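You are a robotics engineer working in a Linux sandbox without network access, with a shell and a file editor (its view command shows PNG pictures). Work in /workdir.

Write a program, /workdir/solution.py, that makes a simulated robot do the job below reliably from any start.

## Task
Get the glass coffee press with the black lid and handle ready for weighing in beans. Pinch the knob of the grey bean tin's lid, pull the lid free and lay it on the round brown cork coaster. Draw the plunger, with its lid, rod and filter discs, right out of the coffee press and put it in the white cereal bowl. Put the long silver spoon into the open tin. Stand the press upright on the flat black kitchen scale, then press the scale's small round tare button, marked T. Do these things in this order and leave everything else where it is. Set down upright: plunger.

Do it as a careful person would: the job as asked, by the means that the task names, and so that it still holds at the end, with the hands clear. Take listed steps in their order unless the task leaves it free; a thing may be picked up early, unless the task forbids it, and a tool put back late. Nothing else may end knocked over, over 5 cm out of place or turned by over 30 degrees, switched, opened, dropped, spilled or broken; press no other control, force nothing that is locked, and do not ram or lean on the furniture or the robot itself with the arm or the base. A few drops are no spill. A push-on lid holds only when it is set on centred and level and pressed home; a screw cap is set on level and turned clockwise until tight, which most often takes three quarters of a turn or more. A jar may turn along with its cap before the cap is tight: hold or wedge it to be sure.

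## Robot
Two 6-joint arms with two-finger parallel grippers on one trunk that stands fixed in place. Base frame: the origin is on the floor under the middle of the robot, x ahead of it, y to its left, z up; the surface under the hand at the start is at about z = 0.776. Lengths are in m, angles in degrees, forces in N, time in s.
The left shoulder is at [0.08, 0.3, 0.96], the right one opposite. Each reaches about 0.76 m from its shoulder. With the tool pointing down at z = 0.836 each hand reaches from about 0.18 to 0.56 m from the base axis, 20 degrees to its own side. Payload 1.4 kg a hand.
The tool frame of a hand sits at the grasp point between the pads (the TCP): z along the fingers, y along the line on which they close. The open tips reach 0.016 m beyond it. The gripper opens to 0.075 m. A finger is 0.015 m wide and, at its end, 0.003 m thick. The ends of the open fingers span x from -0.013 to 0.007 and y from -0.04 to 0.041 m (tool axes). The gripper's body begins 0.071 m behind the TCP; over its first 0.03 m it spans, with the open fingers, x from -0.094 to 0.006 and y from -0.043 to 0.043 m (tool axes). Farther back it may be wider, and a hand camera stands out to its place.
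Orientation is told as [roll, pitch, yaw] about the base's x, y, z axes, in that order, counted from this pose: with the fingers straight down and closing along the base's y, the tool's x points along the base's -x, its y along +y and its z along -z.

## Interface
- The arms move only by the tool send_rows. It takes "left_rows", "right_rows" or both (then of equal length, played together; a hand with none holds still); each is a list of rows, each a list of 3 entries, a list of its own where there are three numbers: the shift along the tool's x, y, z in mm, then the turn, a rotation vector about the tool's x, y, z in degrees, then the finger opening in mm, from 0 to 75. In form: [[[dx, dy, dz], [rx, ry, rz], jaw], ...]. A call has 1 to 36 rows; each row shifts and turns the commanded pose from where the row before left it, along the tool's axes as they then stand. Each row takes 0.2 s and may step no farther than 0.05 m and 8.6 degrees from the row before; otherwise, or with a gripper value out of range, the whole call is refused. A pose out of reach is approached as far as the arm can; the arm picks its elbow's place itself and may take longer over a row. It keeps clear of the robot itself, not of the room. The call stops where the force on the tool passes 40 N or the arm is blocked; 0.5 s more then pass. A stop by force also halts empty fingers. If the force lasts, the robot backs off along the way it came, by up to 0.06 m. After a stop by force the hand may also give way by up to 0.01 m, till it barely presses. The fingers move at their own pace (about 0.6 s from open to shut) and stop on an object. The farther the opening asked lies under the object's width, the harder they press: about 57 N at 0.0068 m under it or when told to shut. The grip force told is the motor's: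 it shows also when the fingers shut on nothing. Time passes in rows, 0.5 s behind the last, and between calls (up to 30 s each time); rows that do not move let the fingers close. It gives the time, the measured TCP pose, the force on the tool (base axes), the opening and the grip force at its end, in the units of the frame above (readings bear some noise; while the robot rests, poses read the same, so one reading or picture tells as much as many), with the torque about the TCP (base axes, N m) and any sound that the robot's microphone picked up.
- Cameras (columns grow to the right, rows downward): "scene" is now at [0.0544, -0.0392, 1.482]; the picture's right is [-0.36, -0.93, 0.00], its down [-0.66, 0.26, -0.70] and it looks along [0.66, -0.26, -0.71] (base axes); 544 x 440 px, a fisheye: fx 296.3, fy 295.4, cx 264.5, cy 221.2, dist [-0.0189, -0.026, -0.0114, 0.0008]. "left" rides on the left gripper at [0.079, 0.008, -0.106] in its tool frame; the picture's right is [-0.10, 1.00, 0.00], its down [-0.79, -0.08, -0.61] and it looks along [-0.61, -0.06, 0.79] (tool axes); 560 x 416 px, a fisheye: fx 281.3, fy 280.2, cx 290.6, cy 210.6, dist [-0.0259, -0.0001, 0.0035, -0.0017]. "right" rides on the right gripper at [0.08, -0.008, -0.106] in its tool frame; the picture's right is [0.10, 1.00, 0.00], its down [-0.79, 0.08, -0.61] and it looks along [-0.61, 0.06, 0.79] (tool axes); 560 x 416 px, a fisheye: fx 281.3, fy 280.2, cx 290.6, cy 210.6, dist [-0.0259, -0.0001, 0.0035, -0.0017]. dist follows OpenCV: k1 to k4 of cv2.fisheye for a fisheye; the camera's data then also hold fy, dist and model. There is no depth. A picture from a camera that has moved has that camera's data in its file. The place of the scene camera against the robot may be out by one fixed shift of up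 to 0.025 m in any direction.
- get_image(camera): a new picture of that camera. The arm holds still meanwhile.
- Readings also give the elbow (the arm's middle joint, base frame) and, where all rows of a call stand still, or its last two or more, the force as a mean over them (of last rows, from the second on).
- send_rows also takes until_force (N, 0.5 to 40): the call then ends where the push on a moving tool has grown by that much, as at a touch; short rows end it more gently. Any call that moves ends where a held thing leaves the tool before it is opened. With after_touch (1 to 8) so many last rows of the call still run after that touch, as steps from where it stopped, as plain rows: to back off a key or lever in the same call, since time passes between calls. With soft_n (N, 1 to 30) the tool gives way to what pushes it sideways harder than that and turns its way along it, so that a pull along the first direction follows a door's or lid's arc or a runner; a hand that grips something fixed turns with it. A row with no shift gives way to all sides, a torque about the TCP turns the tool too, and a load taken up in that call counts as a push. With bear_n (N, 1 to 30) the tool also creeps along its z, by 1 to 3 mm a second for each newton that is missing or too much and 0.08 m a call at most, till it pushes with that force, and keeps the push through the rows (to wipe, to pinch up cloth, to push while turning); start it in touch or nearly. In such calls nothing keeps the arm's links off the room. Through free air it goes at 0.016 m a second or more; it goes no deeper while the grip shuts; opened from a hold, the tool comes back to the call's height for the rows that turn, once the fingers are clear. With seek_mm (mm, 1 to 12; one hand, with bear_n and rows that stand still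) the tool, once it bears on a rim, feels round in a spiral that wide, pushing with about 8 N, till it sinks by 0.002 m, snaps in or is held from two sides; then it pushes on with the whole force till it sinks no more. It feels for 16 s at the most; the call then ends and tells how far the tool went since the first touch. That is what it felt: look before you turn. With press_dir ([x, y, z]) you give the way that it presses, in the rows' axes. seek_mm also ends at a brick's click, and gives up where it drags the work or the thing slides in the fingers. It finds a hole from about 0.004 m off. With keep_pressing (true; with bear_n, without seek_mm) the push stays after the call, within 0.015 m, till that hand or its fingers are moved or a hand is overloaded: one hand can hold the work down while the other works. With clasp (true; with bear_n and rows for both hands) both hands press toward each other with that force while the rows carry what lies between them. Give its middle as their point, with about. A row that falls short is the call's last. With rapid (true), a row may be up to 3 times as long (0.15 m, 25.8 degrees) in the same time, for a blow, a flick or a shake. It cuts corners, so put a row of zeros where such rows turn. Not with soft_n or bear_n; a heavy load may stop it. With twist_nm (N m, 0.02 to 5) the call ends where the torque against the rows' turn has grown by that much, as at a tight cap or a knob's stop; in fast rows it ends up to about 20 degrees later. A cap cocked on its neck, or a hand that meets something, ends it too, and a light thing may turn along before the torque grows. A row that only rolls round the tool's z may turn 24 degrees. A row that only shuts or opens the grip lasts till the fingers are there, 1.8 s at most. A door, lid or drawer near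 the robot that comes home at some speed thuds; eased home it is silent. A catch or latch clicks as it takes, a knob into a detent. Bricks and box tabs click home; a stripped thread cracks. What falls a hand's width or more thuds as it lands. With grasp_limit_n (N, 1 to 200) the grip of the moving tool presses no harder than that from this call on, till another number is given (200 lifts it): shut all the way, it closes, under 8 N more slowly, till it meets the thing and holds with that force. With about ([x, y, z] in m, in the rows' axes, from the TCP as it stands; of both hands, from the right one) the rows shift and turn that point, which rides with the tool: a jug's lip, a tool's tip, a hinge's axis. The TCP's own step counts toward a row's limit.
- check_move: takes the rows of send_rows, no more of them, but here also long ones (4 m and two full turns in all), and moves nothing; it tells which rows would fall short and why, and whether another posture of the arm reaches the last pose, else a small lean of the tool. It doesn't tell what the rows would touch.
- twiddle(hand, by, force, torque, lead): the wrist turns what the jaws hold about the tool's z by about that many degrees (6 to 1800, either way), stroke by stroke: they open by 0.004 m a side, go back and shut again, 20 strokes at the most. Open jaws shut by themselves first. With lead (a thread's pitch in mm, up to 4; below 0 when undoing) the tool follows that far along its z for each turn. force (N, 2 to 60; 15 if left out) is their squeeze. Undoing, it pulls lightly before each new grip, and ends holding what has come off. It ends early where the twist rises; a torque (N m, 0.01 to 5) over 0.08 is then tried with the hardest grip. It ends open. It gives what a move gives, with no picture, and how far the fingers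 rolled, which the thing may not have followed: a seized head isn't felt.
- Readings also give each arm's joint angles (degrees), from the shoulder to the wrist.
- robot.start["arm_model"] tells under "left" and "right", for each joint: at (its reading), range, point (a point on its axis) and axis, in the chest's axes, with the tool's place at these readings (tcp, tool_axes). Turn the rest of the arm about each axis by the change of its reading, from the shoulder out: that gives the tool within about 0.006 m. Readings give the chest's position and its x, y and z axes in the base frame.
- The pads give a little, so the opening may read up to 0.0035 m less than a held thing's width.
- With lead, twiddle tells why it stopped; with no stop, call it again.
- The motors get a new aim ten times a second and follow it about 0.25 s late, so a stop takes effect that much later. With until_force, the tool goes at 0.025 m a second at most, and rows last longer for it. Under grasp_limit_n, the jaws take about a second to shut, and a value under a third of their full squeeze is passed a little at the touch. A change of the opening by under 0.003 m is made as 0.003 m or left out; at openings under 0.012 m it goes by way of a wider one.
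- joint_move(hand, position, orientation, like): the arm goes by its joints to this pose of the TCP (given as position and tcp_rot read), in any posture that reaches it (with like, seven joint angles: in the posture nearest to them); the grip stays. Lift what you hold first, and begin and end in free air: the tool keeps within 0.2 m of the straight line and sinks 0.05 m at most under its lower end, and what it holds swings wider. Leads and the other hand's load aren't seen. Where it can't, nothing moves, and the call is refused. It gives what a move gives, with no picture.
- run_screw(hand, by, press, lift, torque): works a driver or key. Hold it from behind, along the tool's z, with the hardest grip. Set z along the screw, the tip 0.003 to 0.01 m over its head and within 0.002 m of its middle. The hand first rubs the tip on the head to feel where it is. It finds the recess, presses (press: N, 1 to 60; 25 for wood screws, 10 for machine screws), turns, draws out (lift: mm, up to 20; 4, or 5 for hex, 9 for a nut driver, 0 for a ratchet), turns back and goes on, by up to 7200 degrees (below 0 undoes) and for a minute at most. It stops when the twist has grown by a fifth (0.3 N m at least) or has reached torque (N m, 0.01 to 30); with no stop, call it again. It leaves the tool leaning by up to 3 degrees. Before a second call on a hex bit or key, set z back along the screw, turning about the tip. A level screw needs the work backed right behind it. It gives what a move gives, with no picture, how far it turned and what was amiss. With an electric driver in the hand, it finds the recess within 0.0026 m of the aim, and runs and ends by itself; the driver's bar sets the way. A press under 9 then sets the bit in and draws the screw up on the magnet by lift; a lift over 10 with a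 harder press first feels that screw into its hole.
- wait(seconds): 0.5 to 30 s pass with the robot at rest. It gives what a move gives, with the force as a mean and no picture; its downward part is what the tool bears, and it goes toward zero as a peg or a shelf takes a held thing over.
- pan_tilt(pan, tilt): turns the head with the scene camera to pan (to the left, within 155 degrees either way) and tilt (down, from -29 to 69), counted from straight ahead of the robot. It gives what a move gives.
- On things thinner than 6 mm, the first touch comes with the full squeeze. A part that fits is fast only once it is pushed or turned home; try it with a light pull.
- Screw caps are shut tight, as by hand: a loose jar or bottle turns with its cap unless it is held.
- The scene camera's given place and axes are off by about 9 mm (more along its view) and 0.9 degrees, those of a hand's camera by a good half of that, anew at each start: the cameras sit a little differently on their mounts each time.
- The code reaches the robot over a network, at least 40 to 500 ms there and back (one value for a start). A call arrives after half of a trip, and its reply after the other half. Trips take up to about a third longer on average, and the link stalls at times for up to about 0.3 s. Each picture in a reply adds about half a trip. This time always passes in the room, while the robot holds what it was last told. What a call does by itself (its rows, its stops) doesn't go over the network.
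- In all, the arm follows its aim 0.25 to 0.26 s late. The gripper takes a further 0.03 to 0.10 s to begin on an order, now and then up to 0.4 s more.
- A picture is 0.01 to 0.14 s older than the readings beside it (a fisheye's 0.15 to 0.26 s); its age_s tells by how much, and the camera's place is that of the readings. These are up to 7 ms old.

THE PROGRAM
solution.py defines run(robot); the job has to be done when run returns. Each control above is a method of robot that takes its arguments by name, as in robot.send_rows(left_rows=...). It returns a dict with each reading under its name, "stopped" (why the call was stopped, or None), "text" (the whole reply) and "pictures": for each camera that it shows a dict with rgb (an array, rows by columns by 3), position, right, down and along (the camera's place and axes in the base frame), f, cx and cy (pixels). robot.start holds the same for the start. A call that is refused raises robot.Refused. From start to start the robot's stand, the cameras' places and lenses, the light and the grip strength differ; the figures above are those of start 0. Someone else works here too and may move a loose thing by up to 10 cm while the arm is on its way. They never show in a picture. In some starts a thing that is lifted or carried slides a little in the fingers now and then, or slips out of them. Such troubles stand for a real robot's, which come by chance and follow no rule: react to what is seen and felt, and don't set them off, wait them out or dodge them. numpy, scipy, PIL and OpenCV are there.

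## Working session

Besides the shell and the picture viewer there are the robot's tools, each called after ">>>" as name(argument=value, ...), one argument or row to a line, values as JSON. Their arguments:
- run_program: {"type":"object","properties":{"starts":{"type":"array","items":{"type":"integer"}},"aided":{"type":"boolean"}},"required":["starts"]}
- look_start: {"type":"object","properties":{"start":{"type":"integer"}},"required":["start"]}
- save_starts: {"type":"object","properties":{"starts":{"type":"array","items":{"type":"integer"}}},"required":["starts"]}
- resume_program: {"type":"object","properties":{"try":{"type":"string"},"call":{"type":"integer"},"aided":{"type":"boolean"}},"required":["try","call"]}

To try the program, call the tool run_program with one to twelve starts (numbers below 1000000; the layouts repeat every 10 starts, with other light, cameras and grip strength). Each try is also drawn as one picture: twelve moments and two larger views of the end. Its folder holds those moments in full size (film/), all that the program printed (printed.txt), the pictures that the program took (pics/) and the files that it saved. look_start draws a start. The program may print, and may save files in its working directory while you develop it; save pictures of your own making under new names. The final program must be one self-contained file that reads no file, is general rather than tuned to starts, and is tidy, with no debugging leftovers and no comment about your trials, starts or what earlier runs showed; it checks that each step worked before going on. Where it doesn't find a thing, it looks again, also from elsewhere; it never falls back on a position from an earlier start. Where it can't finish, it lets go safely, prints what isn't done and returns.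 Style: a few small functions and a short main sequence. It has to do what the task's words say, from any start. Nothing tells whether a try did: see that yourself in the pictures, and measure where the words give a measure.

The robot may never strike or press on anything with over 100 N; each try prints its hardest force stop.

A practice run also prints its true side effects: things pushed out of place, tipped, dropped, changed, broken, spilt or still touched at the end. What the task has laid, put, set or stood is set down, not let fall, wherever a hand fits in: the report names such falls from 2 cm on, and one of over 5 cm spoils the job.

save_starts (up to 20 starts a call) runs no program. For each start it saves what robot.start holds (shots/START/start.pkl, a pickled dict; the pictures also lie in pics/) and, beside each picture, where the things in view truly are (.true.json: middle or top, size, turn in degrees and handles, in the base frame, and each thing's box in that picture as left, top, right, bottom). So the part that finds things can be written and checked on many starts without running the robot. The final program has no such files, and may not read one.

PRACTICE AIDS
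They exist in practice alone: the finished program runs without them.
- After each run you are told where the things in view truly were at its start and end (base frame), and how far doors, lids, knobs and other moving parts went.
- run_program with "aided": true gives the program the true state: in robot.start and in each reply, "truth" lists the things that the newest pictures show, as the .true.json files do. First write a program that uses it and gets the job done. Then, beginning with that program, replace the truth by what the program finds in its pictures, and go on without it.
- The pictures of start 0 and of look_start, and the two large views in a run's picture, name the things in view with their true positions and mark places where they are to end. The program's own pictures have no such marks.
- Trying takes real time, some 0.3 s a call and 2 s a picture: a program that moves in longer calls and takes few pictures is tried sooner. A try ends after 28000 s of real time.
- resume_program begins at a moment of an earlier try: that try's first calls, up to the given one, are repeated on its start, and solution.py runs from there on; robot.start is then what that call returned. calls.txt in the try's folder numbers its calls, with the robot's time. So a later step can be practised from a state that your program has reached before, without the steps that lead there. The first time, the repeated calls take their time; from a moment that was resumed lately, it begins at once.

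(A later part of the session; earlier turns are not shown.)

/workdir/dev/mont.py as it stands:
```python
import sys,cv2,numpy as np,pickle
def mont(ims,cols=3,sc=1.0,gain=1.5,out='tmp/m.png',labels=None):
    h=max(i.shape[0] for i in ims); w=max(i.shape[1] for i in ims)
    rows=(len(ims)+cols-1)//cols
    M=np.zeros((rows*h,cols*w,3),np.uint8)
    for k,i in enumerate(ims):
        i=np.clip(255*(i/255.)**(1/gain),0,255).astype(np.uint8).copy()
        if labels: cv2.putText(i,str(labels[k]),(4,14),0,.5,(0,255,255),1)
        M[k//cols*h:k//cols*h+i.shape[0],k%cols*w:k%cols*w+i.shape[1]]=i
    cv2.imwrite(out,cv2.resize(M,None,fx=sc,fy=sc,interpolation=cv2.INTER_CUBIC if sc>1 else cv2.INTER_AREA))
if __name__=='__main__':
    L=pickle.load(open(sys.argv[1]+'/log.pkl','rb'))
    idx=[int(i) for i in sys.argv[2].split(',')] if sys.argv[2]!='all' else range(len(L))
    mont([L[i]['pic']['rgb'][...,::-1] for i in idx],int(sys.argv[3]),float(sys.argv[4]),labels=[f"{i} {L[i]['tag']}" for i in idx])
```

>>> run_program(
  starts=[500,501,502,503,504,505,506,507,508,509],
)

```text
start 500: the program ran to its end; ended at 377 s after 179 calls; force stops 0; side effects: none; picture: runs/063_start500/film.png
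truly, at the start (base frame, m): bean tin middle [0.44, 0.135, 0.817], turned -94.0 degrees; plunger middle [0.424, -0.085, 0.895], turned -94.0 degrees; cereal bowl middle [0.441, -0.267, 0.806], turned -94.0 degrees; spoon middle [0.529, 0.259, 0.781], turned -94.0 degrees; coffee press middle [0.422, -0.112, 0.858], turned -94.0 degrees; kitchen scale pan top [0.667, -0.032, 0.79], turned -94.0 degrees; kitchen scale tare button middle [0.559, -0.079, 0.791], slid to -0.0 (shut 0.0, open 0.002); coaster middle [0.363, 0.26, 0.775], turned -94.0 degrees; lid middle [0.44, 0.135, 0.87], turned -94.0 degrees; mug middle [0.424, -0.516, 0.819], turned -154.0 degrees; top cutlery unit drawer middle [0.5, -0.415, 0.653], slid to 0.0 (shut 0.0, open 0.437); kettle middle [0.635, -0.443, 0.886], turned -114.0 degrees; kettle lid middle [0.647, -0.418, 0.986], turned to -0.0 degrees (shut 0.0, open 82.0); kettle base middle [0.648, -0.415, 0.783], turned -114.0 degrees; kitchen scale middle [0.649, -0.031, 0.781], turned -94.0 degrees; second cutlery unit drawer middle [0.5, -0.415, 0.523], slid to 0.0 (shut 0.0, open 0.437)
truly, at the end (base frame, m): bean tin middle [0.44, 0.138, 0.817], turned -94.0 degrees; plunger middle [0.441, -0.267, 0.888], turned -110.0 degrees; cereal bowl middle [0.441, -0.267, 0.806], turned -94.0 degrees; spoon middle [0.466, 0.127, 0.847], turned 165.0 degrees; coffee press middle [0.673, -0.056, 0.876], turned -85.0 degrees; kitchen scale tare button middle [0.559, -0.079, 0.791], slid to -0.0 (shut 0.0, open 0.002); mug middle [0.424, -0.516, 0.819], turned -154.0 degrees; mug middle [0.351, -0.699, 0.819], turned -94.0 degrees; microwave door middle [0.437, -0.796, 0.913], turned to 0.0 degrees (shut 0.0, open 100.0); lid middle [0.367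, 0.26, 0.8], turned -84.0 degrees; coaster middle [0.366, 0.262, 0.775], turned -95.0 degrees; kettle switch middle [0.537, -0.426, 0.81], turned to 0.0 degrees (shut 0.0, open 14.0); kettle lid middle [0.647, -0.418, 0.986], turned to -0.0 degrees (shut 0.0, open 82.0)
truly, parts that move: kitchen scale tare button slides from 0 (shut) to 2 (open) mm: -0 at the start, -0 to 2 on the way, -0 at the end; top cutlery unit drawer slides from 0 (shut) to 437 (open) mm: 0 at the start, 0 to 0 on the way, 0 at the end; kettle lid turns from 0 (shut) to 82 (open) degrees: -0 at the start, -0 to -0 on the way, -0 at the end; second cutlery unit drawer slides from 0 (shut) to 437 (open) mm: 0 at the start, 0 to 0 on the way, 0 at the end; microwave door turns from 0 (shut) to 100 (open) degrees: 0 at the start, 0 to 0 on the way, 0 at the end; kettle switch turns from 0 (shut) to 14 (open) degrees: 0 at the start, 0 to 0 on the way, 0 at the end

start 501: the program ran to its end; ended at 605 s after 242 calls; force stops 0; side effects: none; picture: runs/063_start501/film.png
truly, at the start (base frame, m): bean tin middle [0.505, 0.067, 0.821], turned -95.0 degrees; plunger middle [0.487, -0.153, 0.9], turned -95.0 degrees; cereal bowl middle [0.501, -0.335, 0.81], turned -95.0 degrees; spoon middle [0.596, 0.189, 0.785], turned -95.0 degrees; coffee press middle [0.485, -0.179, 0.863], turned -95.0 degrees; kitchen scale pan top [0.73, -0.103, 0.794], turned -95.0 degrees; coaster middle [0.431, 0.193, 0.779], turned -95.0 degrees; lid middle [0.505, 0.067, 0.874], turned -95.0 degrees; kettle switch middle [0.595, -0.495, 0.814], turned to 0.0 degrees (shut 0.0, open 14.0); mug middle [0.48, -0.584, 0.824], turned -155.0 degrees; top cutlery unit drawer middle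 [0.558, -0.483, 0.657], slid to 0.0 (shut 0.0, open 0.437); kettle middle [0.692, -0.514, 0.89], turned -115.0 degrees; kettle base middle [0.706, -0.486, 0.788], turned -115.0 degrees; kettle lid middle [0.705, -0.489, 0.991], turned to -0.0 degrees (shut 0.0, open 82.0); kitchen scale middle [0.712, -0.102, 0.785], turned -95.0 degrees; clear plastic bag middle [0.65, 0.586, 0.777], its own corners [[0.515, 0.741, 0.779], [0.527, 0.416, 0.778], [0.785, 0.426, 0.779], [0.772, 0.75, 0.778]], 100% lying open
truly, at the end (base frame, m): bean tin middle [0.504, 0.068, 0.821], turned -94.0 degrees; plunger middle [0.5, -0.334, 0.893], turned -109.0 degrees; cereal bowl middle [0.501, -0.335, 0.81], turned -95.0 degrees; spoon middle [0.547, 0.043, 0.868], turned -31.0 degrees; coffee press middle [0.736, -0.129, 0.881], turned -86.0 degrees; kitchen scale pan top [0.73, -0.103, 0.794], turned -95.0 degrees; kitchen scale tare button middle [0.622, -0.149, 0.796], slid to -0.0 (shut 0.0, open 0.002); mug middle [0.48, -0.584, 0.824], turned -155.0 degrees; mug middle [0.405, -0.766, 0.824], turned -95.0 degrees; kettle switch middle [0.595, -0.495, 0.814], turned to 0.0 degrees (shut 0.0, open 14.0)
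truly, parts that move: kettle switch turns from 0 (shut) to 14 (open) degrees: 0 at the start, 0 to 0 on the way, 0 at the end; top cutlery unit drawer slides from 0 (shut) to 437 (open) mm: 0 at the start, 0 to 0 on the way, 0 at the end; kettle lid turns from 0 (shut) to 82 (open) degrees: -0 at the start, -0 to -0 on the way, -0 at the end; second cutlery unit drawer slides from 0 (shut) to 437 (open) mm: 0 at the start, 0 to 0 on the way, 0 at the end; kitchen scale tare button slides from 0 (shut) to 2 (open) mm: -0 at the start, -0 to 2 on the way, -0 at the end; microwave door turns from 0 (shut) to 100 (open) degrees: 0 at the start, 0 to 0 on the way, 0 at the end

start 502: the program ran to its end; ended at 506 s after 245 calls; force stops 0; side effects: none; picture: runs/063_start502/film.png
truly, at the start (base frame, m): bean tin middle [0.252, 0.597, 0.827], turned -4.0 degrees; plunger middle [0.471, 0.58, 0.905], turned -4.0 degrees; cereal bowl middle [0.653, 0.597, 0.816], turned -4.0 degrees; spoon middle [0.129, 0.687, 0.791], turned -4.0 degrees; coffee press middle [0.498, 0.578, 0.869], turned -4.0 degrees; kitchen scale pan top [0.42, 0.823, 0.8], turned -4.0 degrees; kitchen scale tare button middle [0.467, 0.715, 0.801], slid to -0.0 (shut 0.0, open 0.002); lid middle [0.252, 0.597, 0.88], turned -4.0 degrees; coaster middle [0.126, 0.522, 0.785], turned -4.0 degrees; kitchen scale middle [0.418, 0.805, 0.791], turned -4.0 degrees
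truly, at the end (base frame, m): plunger middle [0.654, 0.597, 0.899], turned 8.0 degrees; cereal bowl middle [0.653, 0.597, 0.816], turned -4.0 degrees; coffee press middle [0.445, 0.819, 0.887], turned -12.0 degrees; kitchen scale pan top [0.42, 0.823, 0.8], turned -4.0 degrees; kitchen scale tare button middle [0.467, 0.715, 0.801], slid to -0.0 (shut 0.0, open 0.002); clear plastic bag middle [-0.268, 0.737, 0.783], its own corners [[-0.422, 0.601, 0.784], [-0.098, 0.616, 0.783], [-0.11, 0.873, 0.785], [-0.434, 0.858, 0.784]], 100% lying open
truly, parts that move: kitchen scale tare button slides from 0 (shut) to 2 (open) mm: -0 at the start, -0 to 2 on the way, -0 at the end; kettle switch turns from 0 (shut) to 14 (open) degrees: 0 at the start, 0 to 0 on the way, 0 at the end; kettle lid turns from 0 (shut) to 82 (open) degrees: -0 at the start, -0 to -0 on the way, -0 at the end; top cutlery unit drawer slides from 0 (shut) to 437 (open) mm: 0 at the start, 0 to 0 on the way, 0 at the end; second cutlery unit drawer slides from 0 (shut) to 437 (open) mm: 0 at the start, 0 to 0 on the way, 0 at the end

start 503: the program ran to its end; ended at 557 s after 253 calls; force stops 0; side effects: none; picture: runs/063_start503/film.png
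truly, at the start (base frame, m): bean tin middle [0.472, 0.111, 0.826], turned -96.0 degrees; plunger middle [0.451, -0.108, 0.904], turned -96.0 degrees; cereal bowl middle [0.463, -0.29, 0.815], turned -96.0 degrees; spoon middle [0.564, 0.233, 0.789], turned -96.0 degrees; coffee press middle [0.448, -0.135, 0.867], turned -96.0 degrees; kitchen scale pan top [0.694, -0.062, 0.799], turned -96.0 degrees; kitchen scale tare button middle [0.585, -0.106, 0.8], slid to -0.0 (shut 0.0, open 0.002); coaster middle [0.399, 0.239, 0.784], turned -96.0 degrees; lid middle [0.472, 0.111, 0.879], turned -96.0 degrees; kettle switch middle [0.554, -0.452, 0.819], turned to 0.0 degrees (shut 0.0, open 14.0); mug middle [0.438, -0.539, 0.828], turned -156.0 degrees; top cutlery unit drawer middle [0.517, -0.44, 0.661], slid to 0.0 (shut 0.0, open 0.437); kettle middle [0.651, -0.472, 0.894], turned -116.0 degrees; kettle base middle [0.665, -0.444, 0.792], turned -116.0 degrees; kettle lid middle [0.664, -0.447, 0.995], turned to -0.0 degrees (shut 0.0, open 82.0); kitchen scale middle [0.676, -0.06, 0.79], turned -96.0 degrees
truly, at the end (base frame, m): bean tin middle [0.462, 0.117, 0.826], turned -96.0 degrees; plunger middle [0.463, -0.29, 0.897], turned -119.0 degrees; cereal bowl middle [0.463, -0.29, 0.815], turned -96.0 degrees; spoon middle [0.619, 0.072, 0.79], turned 169.0 degrees; coffee press middle [0.448, -0.135, 0.867], turned -96.0 degrees; kitchen scale pan top [0.694, -0.062, 0.799], turned -96.0 degrees; mug middle [0.438, -0.539, 0.828], turned -156.0 degrees; mug middle [0.36, -0.72, 0.828], turned -96.0 degrees; kettle switch middle [0.554, -0.452, 0.819], turned to 0.0 degrees (shut 0.0, open 14.0); microwave door middle [0.444, -0.82, 0.922], turned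 to 0.0 degrees (shut 0.0, open 100.0); lid middle [0.402, 0.238, 0.808], turned -57.0 degrees; coaster middle [0.401, 0.237, 0.784], turned -95.0 degrees; kettle lid middle [0.664, -0.447, 0.995], turned to -0.0 degrees (shut 0.0, open 82.0)
truly, parts that move: kitchen scale tare button slides from 0 (shut) to 2 (open) mm: -0 at the start, -0 to -0 on the way, -0 at the end; kettle switch turns from 0 (shut) to 14 (open) degrees: 0 at the start, 0 to 0 on the way, 0 at the end; top cutlery unit drawer slides from 0 (shut) to 437 (open) mm: 0 at the start, 0 to 0 on the way, 0 at the end; kettle lid turns from 0 (shut) to 82 (open) degrees: -0 at the start, -0 to -0 on the way, -0 at the end; microwave door turns from 0 (shut) to 100 (open) degrees: 0 at the start, 0 to 0 on the way, 0 at the end
Not done (no arm reaches both the spoon and the tin): putting the spoon in the tin; standing the press on the scale; taring the scale

start 504: the program ran to its end; ended at 480 s after 217 calls; force stops 0; side effects: none; picture: runs/063_start504/film.png
truly, at the start (base frame, m): bean tin middle [0.493, 0.105, 0.825], turned -90.0 degrees; plunger middle [0.494, -0.115, 0.904], turned -90.0 degrees; cereal bowl middle [0.525, -0.295, 0.814], turned -90.0 degrees; spoon middle [0.573, 0.236, 0.789], turned -90.0 degrees; coffee press middle [0.494, -0.142, 0.867], turned -90.0 degrees; kitchen scale pan top [0.732, -0.044, 0.798], turned -90.0 degrees; coaster middle [0.408, 0.225, 0.783], turned -90.0 degrees; lid middle [0.493, 0.105, 0.878], turned -90.0 degrees; mug middle [0.526, -0.545, 0.828], turned -150.0 degrees; top cutlery unit drawer middle [0.594, -0.438, 0.661], slid to 0.0 (shut 0.0, open 0.437); kettle middle [0.731, -0.457, 0.894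], turned -110.0 degrees; kettle base middle [0.741, -0.427, 0.792], turned -110.0 degrees; kettle lid middle [0.741, -0.43, 0.995], turned to -0.0 degrees (shut 0.0, open 82.0); clear plastic bag middle [0.591, 0.635, 0.781], its own corners [[0.443, 0.778, 0.782], [0.484, 0.455, 0.782], [0.74, 0.488, 0.783], [0.699, 0.81, 0.782]], 100% lying open; kitchen scale middle [0.714, -0.044, 0.789], turned -90.0 degrees; second cutlery unit drawer middle [0.594, -0.438, 0.532], slid to 0.0 (shut 0.0, open 0.437)
truly, at the end (base frame, m): bean tin middle [0.493, 0.105, 0.825], turned -90.0 degrees; plunger middle [0.525, -0.294, 0.897], turned -100.0 degrees; cereal bowl middle [0.525, -0.295, 0.814], turned -90.0 degrees; spoon middle [0.524, 0.102, 0.857], turned 161.0 degrees; coffee press middle [0.745, -0.069, 0.885], turned -79.0 degrees; kitchen scale pan top [0.732, -0.044, 0.798], turned -90.0 degrees; kitchen scale tare button middle [0.628, -0.099, 0.799], slid to -0.0 (shut 0.0, open 0.002); mug middle [0.526, -0.545, 0.828], turned -150.0 degrees; mug middle [0.466, -0.733, 0.828], turned -90.0 degrees; lid middle [0.409, 0.226, 0.808], turned -80.0 degrees; coaster middle [0.408, 0.225, 0.783], turned -90.0 degrees
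truly, parts that move: top cutlery unit drawer slides from 0 (shut) to 437 (open) mm: 0 at the start, 0 to 0 on the way, 0 at the end; kettle lid turns from 0 (shut) to 82 (open) degrees: -0 at the start, -0 to -0 on the way, -0 at the end; second cutlery unit drawer slides from 0 (shut) to 437 (open) mm: 0 at the start, 0 to 0 on the way, 0 at the end; kitchen scale tare button slides from 0 (shut) to 2 (open) mm: -0 at the start, -0 to 2 on the way, -0 at the end; kettle switch turns from 0 (shut) to 14 (open) degrees: 0 at the start, 0 to 0 on the way, 0 at the end; dry goods cupboard door turns from 0 (shut) to 90 (open) degrees: 0 at the start, 0 to 0 on the way, 0 at the end

start 505: the program ran to its end; ended at 443 s after 224 calls; force stops 0; side effects: none; picture: runs/063_start505/film.png
truly, at the start (base frame, m): bean tin middle [0.446, 0.091, 0.812], turned -91.0 degrees; plunger middle [0.441, -0.129, 0.891], turned -91.0 degrees; cereal bowl middle [0.467, -0.309, 0.801], turned -91.0 degrees; spoon middle [0.529, 0.219, 0.776], turned -91.0 degrees; coffee press middle [0.441, -0.155, 0.854], turned -91.0 degrees; kitchen scale pan top [0.681, -0.064, 0.785], turned -91.0 degrees; coaster middle [0.364, 0.213, 0.77], turned -91.0 degrees; lid middle [0.446, 0.091, 0.865], turned -91.0 degrees; kettle switch middle [0.57, -0.464, 0.805], turned to 0.0 degrees (shut 0.0, open 14.0); mug middle [0.462, -0.559, 0.815], turned -151.0 degrees; top cutlery unit drawer middle [0.533, -0.454, 0.648], slid to 0.0 (shut 0.0, open 0.437); kettle middle [0.669, -0.477, 0.881], turned -111.0 degrees; kettle lid middle [0.68, -0.451, 0.982], turned to -0.0 degrees (shut 0.0, open 82.0); kettle base middle [0.68, -0.447, 0.779], turned -111.0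 degrees; kitchen scale middle [0.663, -0.064, 0.776], turned -91.0 degrees; clear plastic bag middle [0.558, 0.618, 0.768], its own corners [[0.414, 0.765, 0.77], [0.446, 0.442, 0.769], [0.703, 0.467, 0.77], [0.671, 0.79, 0.769]], 100% lying open
truly, at the end (base frame, m): bean tin middle [0.446, 0.091, 0.812], turned -91.0 degrees; plunger middle [0.468, -0.309, 0.884], turned -120.0 degrees; cereal bowl middle [0.467, -0.309, 0.801], turned -91.0 degrees; spoon middle [0.47, 0.075, 0.844], turned 153.0 degrees; coffee press middle [0.688, -0.089, 0.872], turned -82.0 degrees; mug middle [0.462, -0.559, 0.815], turned -151.0 degrees; mug middle [0.397, -0.746, 0.815], turned -91.0 degrees; lid middle [0.366, 0.213, 0.795], turned -81.0 degrees; coaster middle [0.364, 0.213, 0.77], turned -91.0 degrees; kettle switch middle [0.57, -0.464, 0.805], turned to 0.0 degrees (shut 0.0, open 14.0); microwave door middle [0.488, -0.839, 0.909], turned to 0.0 degrees (shut 0.0, open 100.0); clear plastic bag middle [0.558, 0.618, 0.768], its own corners [[0.414, 0.765, 0.77], [0.446, 0.442, 0.769], [0.703, 0.467, 0.77], [0.671, 0.79, 0.769]], 100% lying open
truly, parts that move: kettle switch turns from 0 (shut) to 14 (open) degrees: 0 at the start, 0 to 0 on the way, 0 at the end; top cutlery unit drawer slides from 0 (shut) to 437 (open) mm: 0 at the start, 0 to 0 on the way, 0 at the end; kettle lid turns from 0 (shut) to 82 (open) degrees: -0 at the start, -0 to -0 on the way, -0 at the end; second cutlery unit drawer slides from 0 (shut) to 437 (open) mm: 0 at the start, 0 to 0 on the way, 0 at the end; microwave door turns from 0 (shut) to 100 (open) degrees: 0 at the start, 0 to 0 on the way, 0 at the end; kitchen scale tare button slides from 0 (shut) to 2 (open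) mm: -0 at the start, -0 to 2 on the way, -0 at the end

start 506: the program ran to its end; ended at 321 s after 168 calls; force stops 0; side effects: none; picture: runs/063_start506/film.png
truly, at the start (base frame, m): bean tin middle [0.435, 0.138, 0.81], turned -91.0 degrees; plunger middle [0.43, -0.082, 0.889], turned -91.0 degrees; cereal bowl middle [0.456, -0.262, 0.799], turned -91.0 degrees; spoon middle [0.518, 0.267, 0.774], turned -91.0 degrees; coffee press middle [0.429, -0.108, 0.852], turned -91.0 degrees; kitchen scale pan top [0.669, -0.017, 0.783], turned -91.0 degrees; kitchen scale tare button middle [0.564, -0.07, 0.785], slid to -0.0 (shut 0.0, open 0.002); coaster middle [0.352, 0.26, 0.768], turned -91.0 degrees; lid middle [0.435, 0.138, 0.863], turned -91.0 degrees; mug middle [0.45, -0.512, 0.813], turned -151.0 degrees; top cutlery unit drawer middle [0.522, -0.407, 0.646], slid to 0.0 (shut 0.0, open 0.437); kettle middle [0.658, -0.429, 0.879], turned -111.0 degrees; kettle lid middle [0.668, -0.403, 0.98], turned to -0.0 degrees (shut 0.0, open 82.0); kettle base middle [0.669, -0.4, 0.777], turned -111.0 degrees; mug middle [0.386, -0.699, 0.813], turned -91.0 degrees; kitchen scale middle [0.651, -0.016, 0.774], turned -91.0 degrees
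truly, at the end (base frame, m): bean tin middle [0.435, 0.138, 0.81], turned -91.0 degrees; plunger middle [0.456, -0.262, 0.882], turned -109.0 degrees; cereal bowl middle [0.456, -0.262, 0.799], turned -91.0 degrees; spoon middle [0.459, 0.119, 0.842], turned 151.0 degrees; coffee press middle [0.682, -0.046, 0.87], turned -82.0 degrees; mug middle [0.45, -0.512, 0.813], turned -151.0 degrees; mug middle [0.386, -0.699, 0.813], turned -91.0 degrees; microwave door middle [0.477, -0.792, 0.907], turned to 0.0 degrees (shut 0.0, open 100.0); lid middle [0.353, 0.259, 0.793], turned -91.0 degrees; coaster middle [0.353, 0.26, 0.768], turned -91.0 degrees; kettle switch middle [0.559, -0.417, 0.803], turned to 0.0 degrees (shut 0.0, open 14.0)
truly, parts that move: kitchen scale tare button slides from 0 (shut) to 2 (open) mm: -0 at the start, -0 to 2 on the way, -0 at the end; top cutlery unit drawer slides from 0 (shut) to 437 (open) mm: 0 at the start, 0 to 0 on the way, 0 at the end; kettle lid turns from 0 (shut) to 82 (open) degrees: -0 at the start, -0 to -0 on the way, -0 at the end; microwave door turns from 0 (shut) to 100 (open) degrees: 0 at the start, 0 to 0 on the way, 0 at the end; kettle switch turns from 0 (shut) to 14 (open) degrees: 0 at the start, 0 to 0 on the way, 0 at the end; second cutlery unit drawer slides from 0 (shut) to 437 (open) mm: 0 at the start, 0 to 0 on the way, 0 at the end

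start 507: the program ran to its end; ended at 311 s after 169 calls; force stops 0; side effects: none; picture: runs/063_start507/film.png
truly, at the start (base frame, m): bean tin middle [0.494, 0.117, 0.818], turned -88.0 degrees; plunger middle [0.502, -0.103, 0.896], turned -88.0 degrees; cereal bowl middle [0.538, -0.282, 0.807], turned -88.0 degrees; spoon middle [0.57, 0.25, 0.782], turned -88.0 degrees; coffee press middle [0.503, -0.13, 0.859], turned -88.0 degrees; kitchen scale pan top [0.737, -0.025, 0.791], turned -88.0 degrees; kitchen scale tare button middle [0.635, -0.083, 0.792], slid to -0.0 (shut 0.0, open 0.002); coaster middle [0.405, 0.234, 0.776], turned -88.0 degrees; lid middle [0.494, 0.117, 0.871], turned -88.0 degrees; mug middle [0.546, -0.532, 0.82], turned -148.0 degrees; top cutlery unit drawer middle [0.612, -0.423, 0.654], slid to 0.0 (shut 0.0, open 0.437); kettle middle [0.749, -0.437, 0.887], turned -108.0 degrees; kettle base middle [0.759, -0.407, 0.784], turned -108.0 degrees; kettle lid middle [0.758, -0.411, 0.988], turned to -0.0 degrees (shut 0.0, open 82.0); clear plastic bag middle [0.576, 0.649, 0.774], its own corners [[0.423, 0.787, 0.775], [0.474, 0.466, 0.774], [0.729, 0.507, 0.776], [0.678, 0.828, 0.775]], 100% lying open; mug middle [0.493, -0.722, 0.82], turned -88.0 degrees
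truly, at the end (base frame, m): bean tin middle [0.494, 0.116, 0.818], turned -87.0 degrees; plunger middle [0.539, -0.282, 0.89], turned -99.0 degrees; cereal bowl middle [0.538, -0.282, 0.807], turned -88.0 degrees; spoon middle [0.517, 0.1, 0.849], turned 152.0 degrees; coffee press middle [0.742, -0.051, 0.877], turned -88.0 degrees; mug middle [0.493, -0.722, 0.82], turned -88.0 degrees; mug middle [0.546, -0.532, 0.82], turned -148.0 degrees; lid middle [0.407, 0.233, 0.801], turned -87.0 degrees; coaster middle [0.406, 0.235, 0.776], turned -88.0 degrees
truly, parts that move: kitchen scale tare button slides from 0 (shut) to 2 (open) mm: -0 at the start, -0 to 2 on the way, -0 at the end; top cutlery unit drawer slides from 0 (shut) to 437 (open) mm: 0 at the start, 0 to 0 on the way, 0 at the end; kettle lid turns from 0 (shut) to 82 (open) degrees: -0 at the start, -0 to -0 on the way, -0 at the end; kettle switch turns from 0 (shut) to 14 (open) degrees: 0 at the start, 0 to 0 on the way, 0 at the end; second cutlery unit drawer slides from 0 (shut) to 437 (open) mm: 0 at the start, 0 to 0 on the way, 0 at the end

start 508: the program ran to its end; ended at 310 s after 173 calls; force stops 0; side effects: none; picture: runs/063_start508/film.png
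truly, at the start (base frame, m): bean tin middle [0.48, 0.066, 0.822], turned -95.0 degrees; plunger middle [0.462, -0.154, 0.9], turned -95.0 degrees; cereal bowl middle [0.478, -0.335, 0.811], turned -95.0 degrees; spoon middle [0.57, 0.189, 0.785], turned -95.0 degrees; coffee press middle [0.46, -0.18, 0.863], turned -95.0 degrees; kitchen scale pan top [0.705, -0.103, 0.795], turned -95.0 degrees; coaster middle [0.405, 0.192, 0.78], turned -95.0 degrees; lid middle [0.48, 0.066, 0.875], turned -95.0 degrees; mug middle [0.458, -0.585, 0.824], turned -155.0 degrees; top cutlery unit drawer middle [0.535, -0.484, 0.657], slid to 0.0 (shut 0.0, open 0.437); clear plastic bag middle [0.622, 0.585, 0.777], its own corners [[0.487, 0.74, 0.779], [0.5, 0.415, 0.778], [0.758, 0.426, 0.779], [0.744, 0.751, 0.779]], 100% lying open; kettle middle [0.669, -0.514, 0.89], turned -115.0 degrees; kettle base middle [0.682, -0.486, 0.788], turned -115.0 degrees; kettle lid middle [0.681, -0.489, 0.991], turned to -0.0 degrees (shut 0.0, open 82.0); kitchen scale middle [0.687, -0.102, 0.786], turned -95.0 degrees
truly, at the end (base frame, m): bean tin middle [0.48, 0.066, 0.822], turned -95.0 degrees; plunger middle [0.478, -0.336, 0.893], turned -119.0 degrees; cereal bowl middle [0.477, -0.335, 0.811], turned -95.0 degrees; spoon middle [0.505, 0.05, 0.854], turned 151.0 degrees; coffee press middle [0.712, -0.129, 0.881], turned -85.0 degrees; mug middle [0.458, -0.585, 0.824], turned -155.0 degrees; mug middle [0.383, -0.767, 0.824], turned -95.0 degrees; kettle switch middle [0.572, -0.496, 0.815], turned to 0.0 degrees (shut 0.0, open 14.0); lid middle [0.407, 0.192, 0.804], turned -85.0 degrees; microwave door middle [0.468, -0.865, 0.918], turned to 0.0 degrees (shut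 0.0, open 100.0)
truly, parts that move: top cutlery unit drawer slides from 0 (shut) to 437 (open) mm: 0 at the start, 0 to 0 on the way, 0 at the end; kettle lid turns from 0 (shut) to 82 (open) degrees: -0 at the start, -0 to -0 on the way, -0 at the end; microwave door turns from 0 (shut) to 100 (open) degrees: 0 at the start, 0 to 0 on the way, 0 at the end; kettle switch turns from 0 (shut) to 14 (open) degrees: 0 at the start, 0 to 0 on the way, 0 at the end; kitchen scale tare button slides from 0 (shut) to 2 (open) mm: -0 at the start, -0 to 2 on the way, -0 at the end; second cutlery unit drawer slides from 0 (shut) to 437 (open) mm: 0 at the start, 0 to 0 on the way, 0 at the end

start 509: the program ran to its end; ended at 380 s after 172 calls; force stops 0; side effects: none; picture: runs/063_start509/film.png
truly, at the start (base frame, m): bean tin middle [0.456, 0.112, 0.815], turned -97.0 degrees; plunger middle [0.43, -0.107, 0.894], turned -97.0 degrees; cereal bowl middle [0.438, -0.289, 0.804], turned -97.0 degrees; spoon middle [0.551, 0.231, 0.779], turned -97.0 degrees; coffee press middle [0.427, -0.133, 0.857], turned -97.0 degrees; kitchen scale pan top [0.674, -0.066, 0.788], turned -97.0 degrees; kitchen scale tare button middle [0.565, -0.108, 0.789], slid to -0.0 (shut 0.0, open 0.002); coaster middle [0.386, 0.241, 0.773], turned -97.0 degrees; lid middle [0.456, 0.112, 0.868], turned -97.0 degrees; kettle switch middle [0.526, -0.453, 0.808], turned to 0.0 degrees (shut 0.0, open 14.0); mug middle [0.408, -0.537, 0.818], turned -157.0 degrees; kettle middle [0.622, -0.475, 0.884], turned -117.0 degrees; top cutlery unit drawer middle [0.489, -0.44, 0.651], slid to 0.0 (shut 0.0, open 0.437); kettle lid middle [0.636, -0.45,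 0.985], turned to -0.0 degrees (shut 0.0, open 82.0); kettle base middle [0.637, -0.447, 0.782], turned -117.0 degrees; kitchen scale middle [0.657, -0.063, 0.779], turned -97.0 degrees
truly, at the end (base frame, m): bean tin middle [0.457, 0.113, 0.815], turned -96.0 degrees; plunger middle [0.439, -0.288, 0.887], turned -120.0 degrees; cereal bowl middle [0.438, -0.289, 0.804], turned -97.0 degrees; spoon middle [0.485, 0.093, 0.855], turned 164.0 degrees; coffee press middle [0.681, -0.092, 0.875], turned -88.0 degrees; kitchen scale pan top [0.674, -0.066, 0.788], turned -97.0 degrees; kitchen scale tare button middle [0.565, -0.108, 0.789], slid to -0.0 (shut 0.0, open 0.002); mug middle [0.408, -0.537, 0.818], turned -157.0 degrees; mug middle [0.326, -0.716, 0.818], turned -97.0 degrees; microwave door middle [0.408, -0.818, 0.911], turned to 0.0 degrees (shut 0.0, open 100.0); kettle switch middle [0.526, -0.453, 0.808], turned to 0.0 degrees (shut 0.0, open 14.0); kettle lid middle [0.636, -0.45, 0.985], turned to -0.0 degrees (shut 0.0, open 82.0); lid middle [0.389, 0.242, 0.798], turned -77.0 degrees; coaster middle [0.387, 0.241, 0.773], turned -97.0 degrees; kettle middle [0.622, -0.475, 0.884], turned -117.0 degrees
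truly, parts that move: kitchen scale tare button slides from 0 (shut) to 2 (open) mm: -0 at the start, -0 to 2 on the way, -0 at the end; kettle switch turns from 0 (shut) to 14 (open) degrees: 0 at the start, 0 to 0 on the way, 0 at the end; top cutlery unit drawer slides from 0 (shut) to 437 (open) mm: 0 at the start, 0 to 0 on the way, 0 at the end; kettle lid turns from 0 (shut) to 82 (open) degrees: -0 at the start, -0 to -0 on the way, -0 at the end; microwave door turns from 0 (shut) to 100 (open) degrees: 0 at the start, 0 to 0 on the way, 0 at the end; second cutlery unit drawer slides from 0 (shut) to 437 (open) mm: 0 at the start, 0 to 0 on the way, 0 at the end
```

```bash
cd /workdir && for s in 501 503; do ls runs/063_start$s/pics | grep png | sed 's/.png//' | tr '\n' ' '; echo; done
```

```text
000_left 000_right 000_scene 010_scene 015_left 018_left 028_left 031_left 032_scene 045_left 050_scene 052_scene 057_right 059_right 069_right 072_right 073_scene 081_right 085_right 089_right 097_right 102_scene 104_scene 106_left 109_left 111_left 114_left 121_left 123_left 134_left 136_left 137_scene 149_left 154_scene 156_left 158_left 161_left 163_left 170_right 172_right 175_right 177_right 182_left 184_left 189_left 191_left 196_right 198_right 202_right 205_right 209_scene 211_left 213_left 215_left 217_left 224_right 226_right 228_right 231_right 235_scene 239_right 241_right 249_right 251_right 252_scene 262_right 266_scene 268_scene 272_right 274_right 280_right 
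000_left 000_right 000_scene 010_scene 015_left 018_left 027_left 041_scene 046_left 048_left 058_left 060_left 061_scene 073_left 078_scene 080_scene 084_right 087_right 096_right 099_right 100_scene 107_right 111_right 119_right 123_scene 125_scene 127_left 130_left 132_left 135_left 142_left 144_left 154_left 157_left 158_scene 170_left 174_scene 176_left 178_left 181_left 183_left 190_right 192_right 195_right 197_right 202_left 204_left 209_left 211_left 216_right 218_right 222_right 225_right 229_scene 231_left 233_left 235_left 237_left 244_right 246_right 248_right 251_right 255_left 257_left 262_left 264_left 269_right 271_right 275_right 277_right 282_scene 284_scene 286_scene 288_scene 290_scene 292_scene 294_scene 
```

View /workdir/runs/063_start503/film.png

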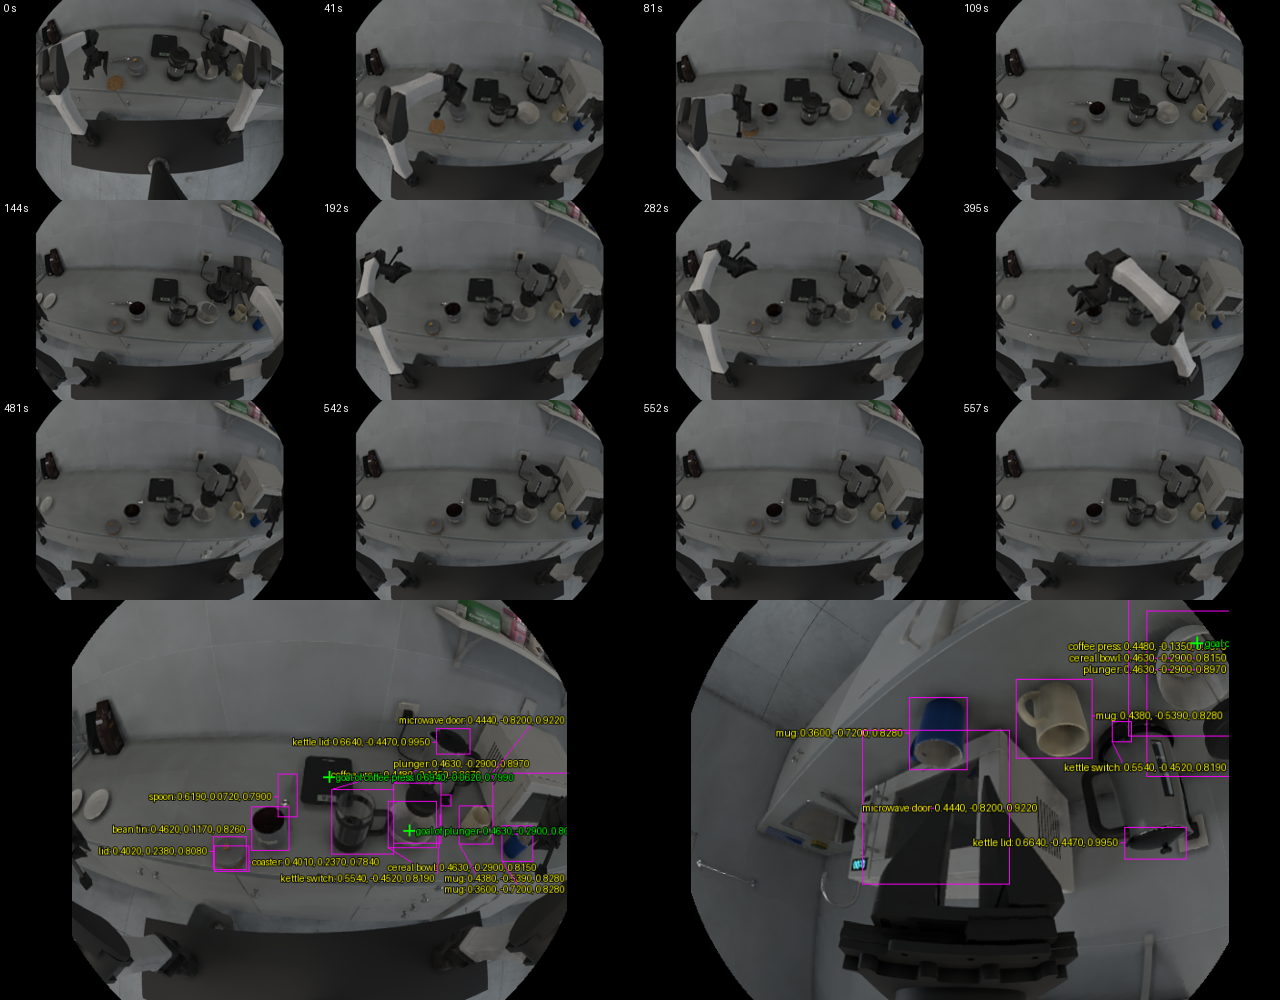

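```bash
cd /workdir && python3 - <<'E'
import cv2,sys,glob,numpy as np
sys.path.insert(0,'dev')
from mont import mont
L=[('503',i) for i in ('154','157','158','170')]+[('501',i) for i in ('134','136','137','149')]
ims=[np.clip((cv2.imread(glob.glob(f'runs/063_start{s}/pics/{i}_*.png')[0])/255.)**0.7*300,0,255).astype(np.uint8) for s,i in L]
mont(ims,4,0.85,labels=[a+' '+b for a,b in L])
E
```

```text
(no output)
```

View /workdir/tmp/m.png

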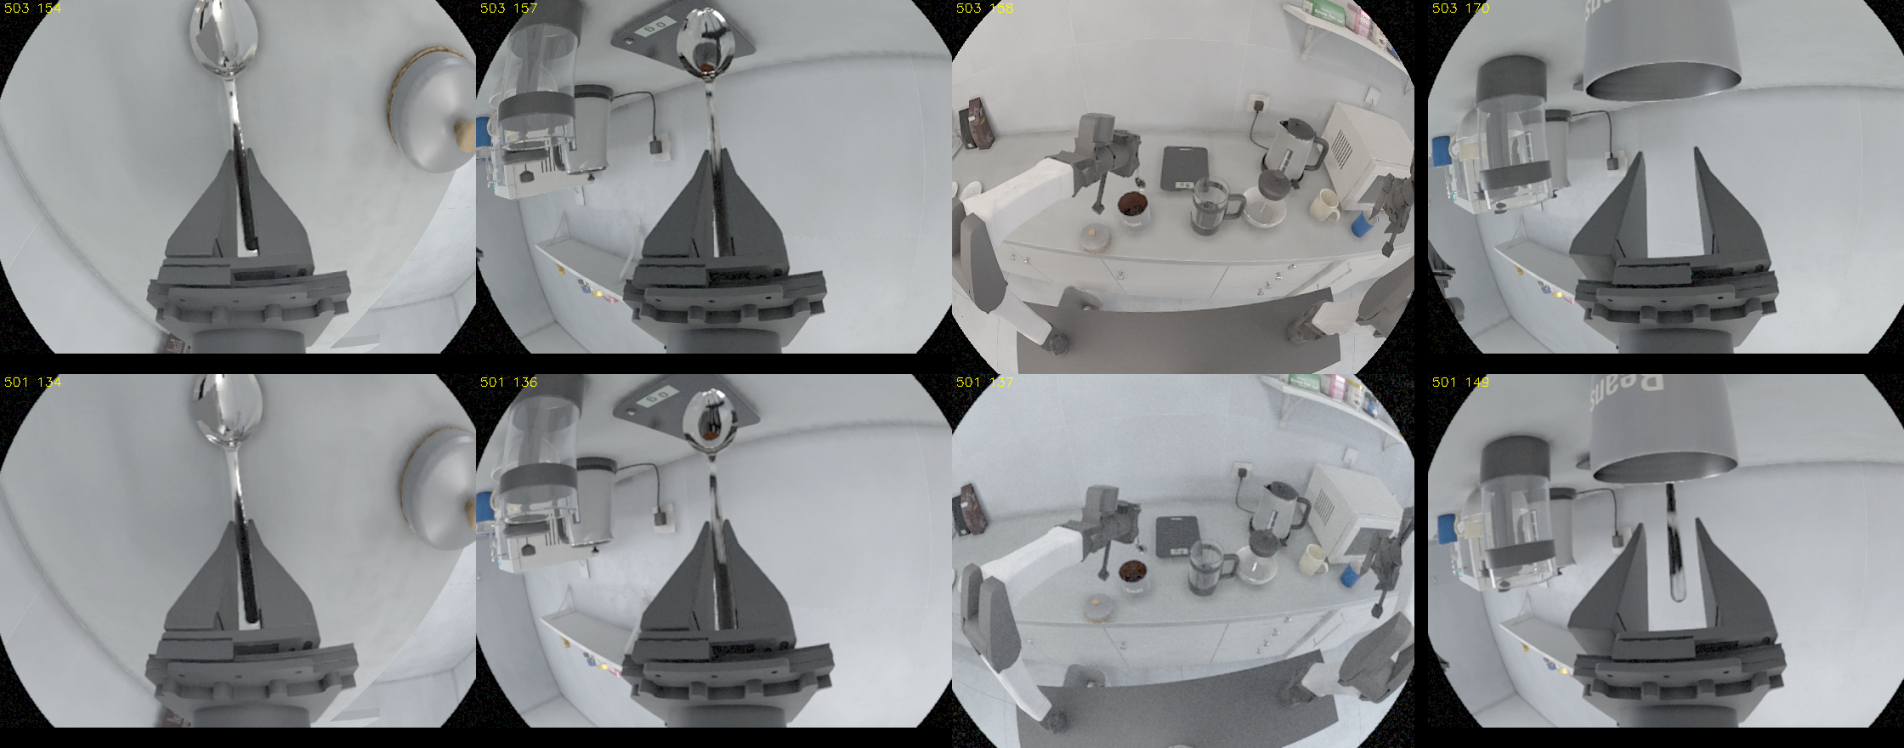

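```bash
cd /workdir && for s in 405 407; do ls runs/053_start$s/pics | grep png | sed 's/.png//' | tr '\n' ' '; echo; done; ls runs/063_start502/pics | grep png | sed 's/.png//' | tr '\n' ' '; python3 - <<'E'
import cv2,sys,glob,numpy as np
sys.path.insert(0,'dev')
from mont import mont
ims=[];lab=[]
for d in ['053_start405','053_start407','063_start501','063_start502','063_start509','063_start504']:
    f=sorted(glob.glob(f'runs/{d}/pics/*_scene.png'))[-1]
    im=np.clip((cv2.imread(f)/255.)**0.7*290,0,255).astype(np.uint8)[120:330,100:400]
    ims.append(cv2.resize(im,None,fx=2,fy=2,interpolation=cv2.INTER_CUBIC)); lab.append(d)
mont(ims,3,1.0,labels=lab)
E
```

```text
000_left 000_right 000_scene 010_scene 015_left 018_left 027_left 030_left 031_scene 043_left 048_scene 050_scene 055_right 057_right 067_right 070_right 071_scene 079_right 083_right 091_right 096_scene 098_scene 100_left 103_left 105_left 108_left 115_left 118_left 128_left 131_left 132_scene 144_left 149_scene 151_left 153_left 156_left 158_left 163_scene 169_scene 175_scene 181_scene 187_scene 193_scene 199_scene 205_scene 211_scene 217_scene 
000_left 000_right 000_scene 010_scene 015_left 018_left 028_left 031_left 032_scene 044_left 049_scene 051_scene 056_right 058_right 068_right 071_right 072_scene 080_right 084_right 092_right 097_scene 099_scene 101_left 104_left 106_left 109_left 116_left 119_left 123_scene 125_left 127_left 130_left 132_left 139_left 141_left 151_left 154_left 155_scene 167_left 171_scene 173_left 175_left 177_left 180_left 184_scene 188_right 190_right 198_right 200_right 201_scene 212_right 217_scene 219_scene 223_right 225_right 231_right 
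000_left 000_right 000_scene 010_scene 013_left 015_left 024_left 027_left 028_scene 040_left 045_scene 047_scene 049_left 052_left 063_left 066_left 067_scene 075_left 079_left 083_left 091_left 096_scene 098_scene 102_left 105_left 107_left 110_left 117_right 120_right 122_right 125_right 132_left 135_left 140_left 142_left 149_right 151_right 156_right 158_right 165_left 167_left 177_left 180_left 181_scene 191_left 196_scene 200_left 202_left 204_left 207_left 211_scene 215_left 217_left 221_scene 227_scene 233_scene 237_left 239_left 247_left 249_left 250_scene 260_left 264_scene 266_scene 270_left 272_left 278_left 
```

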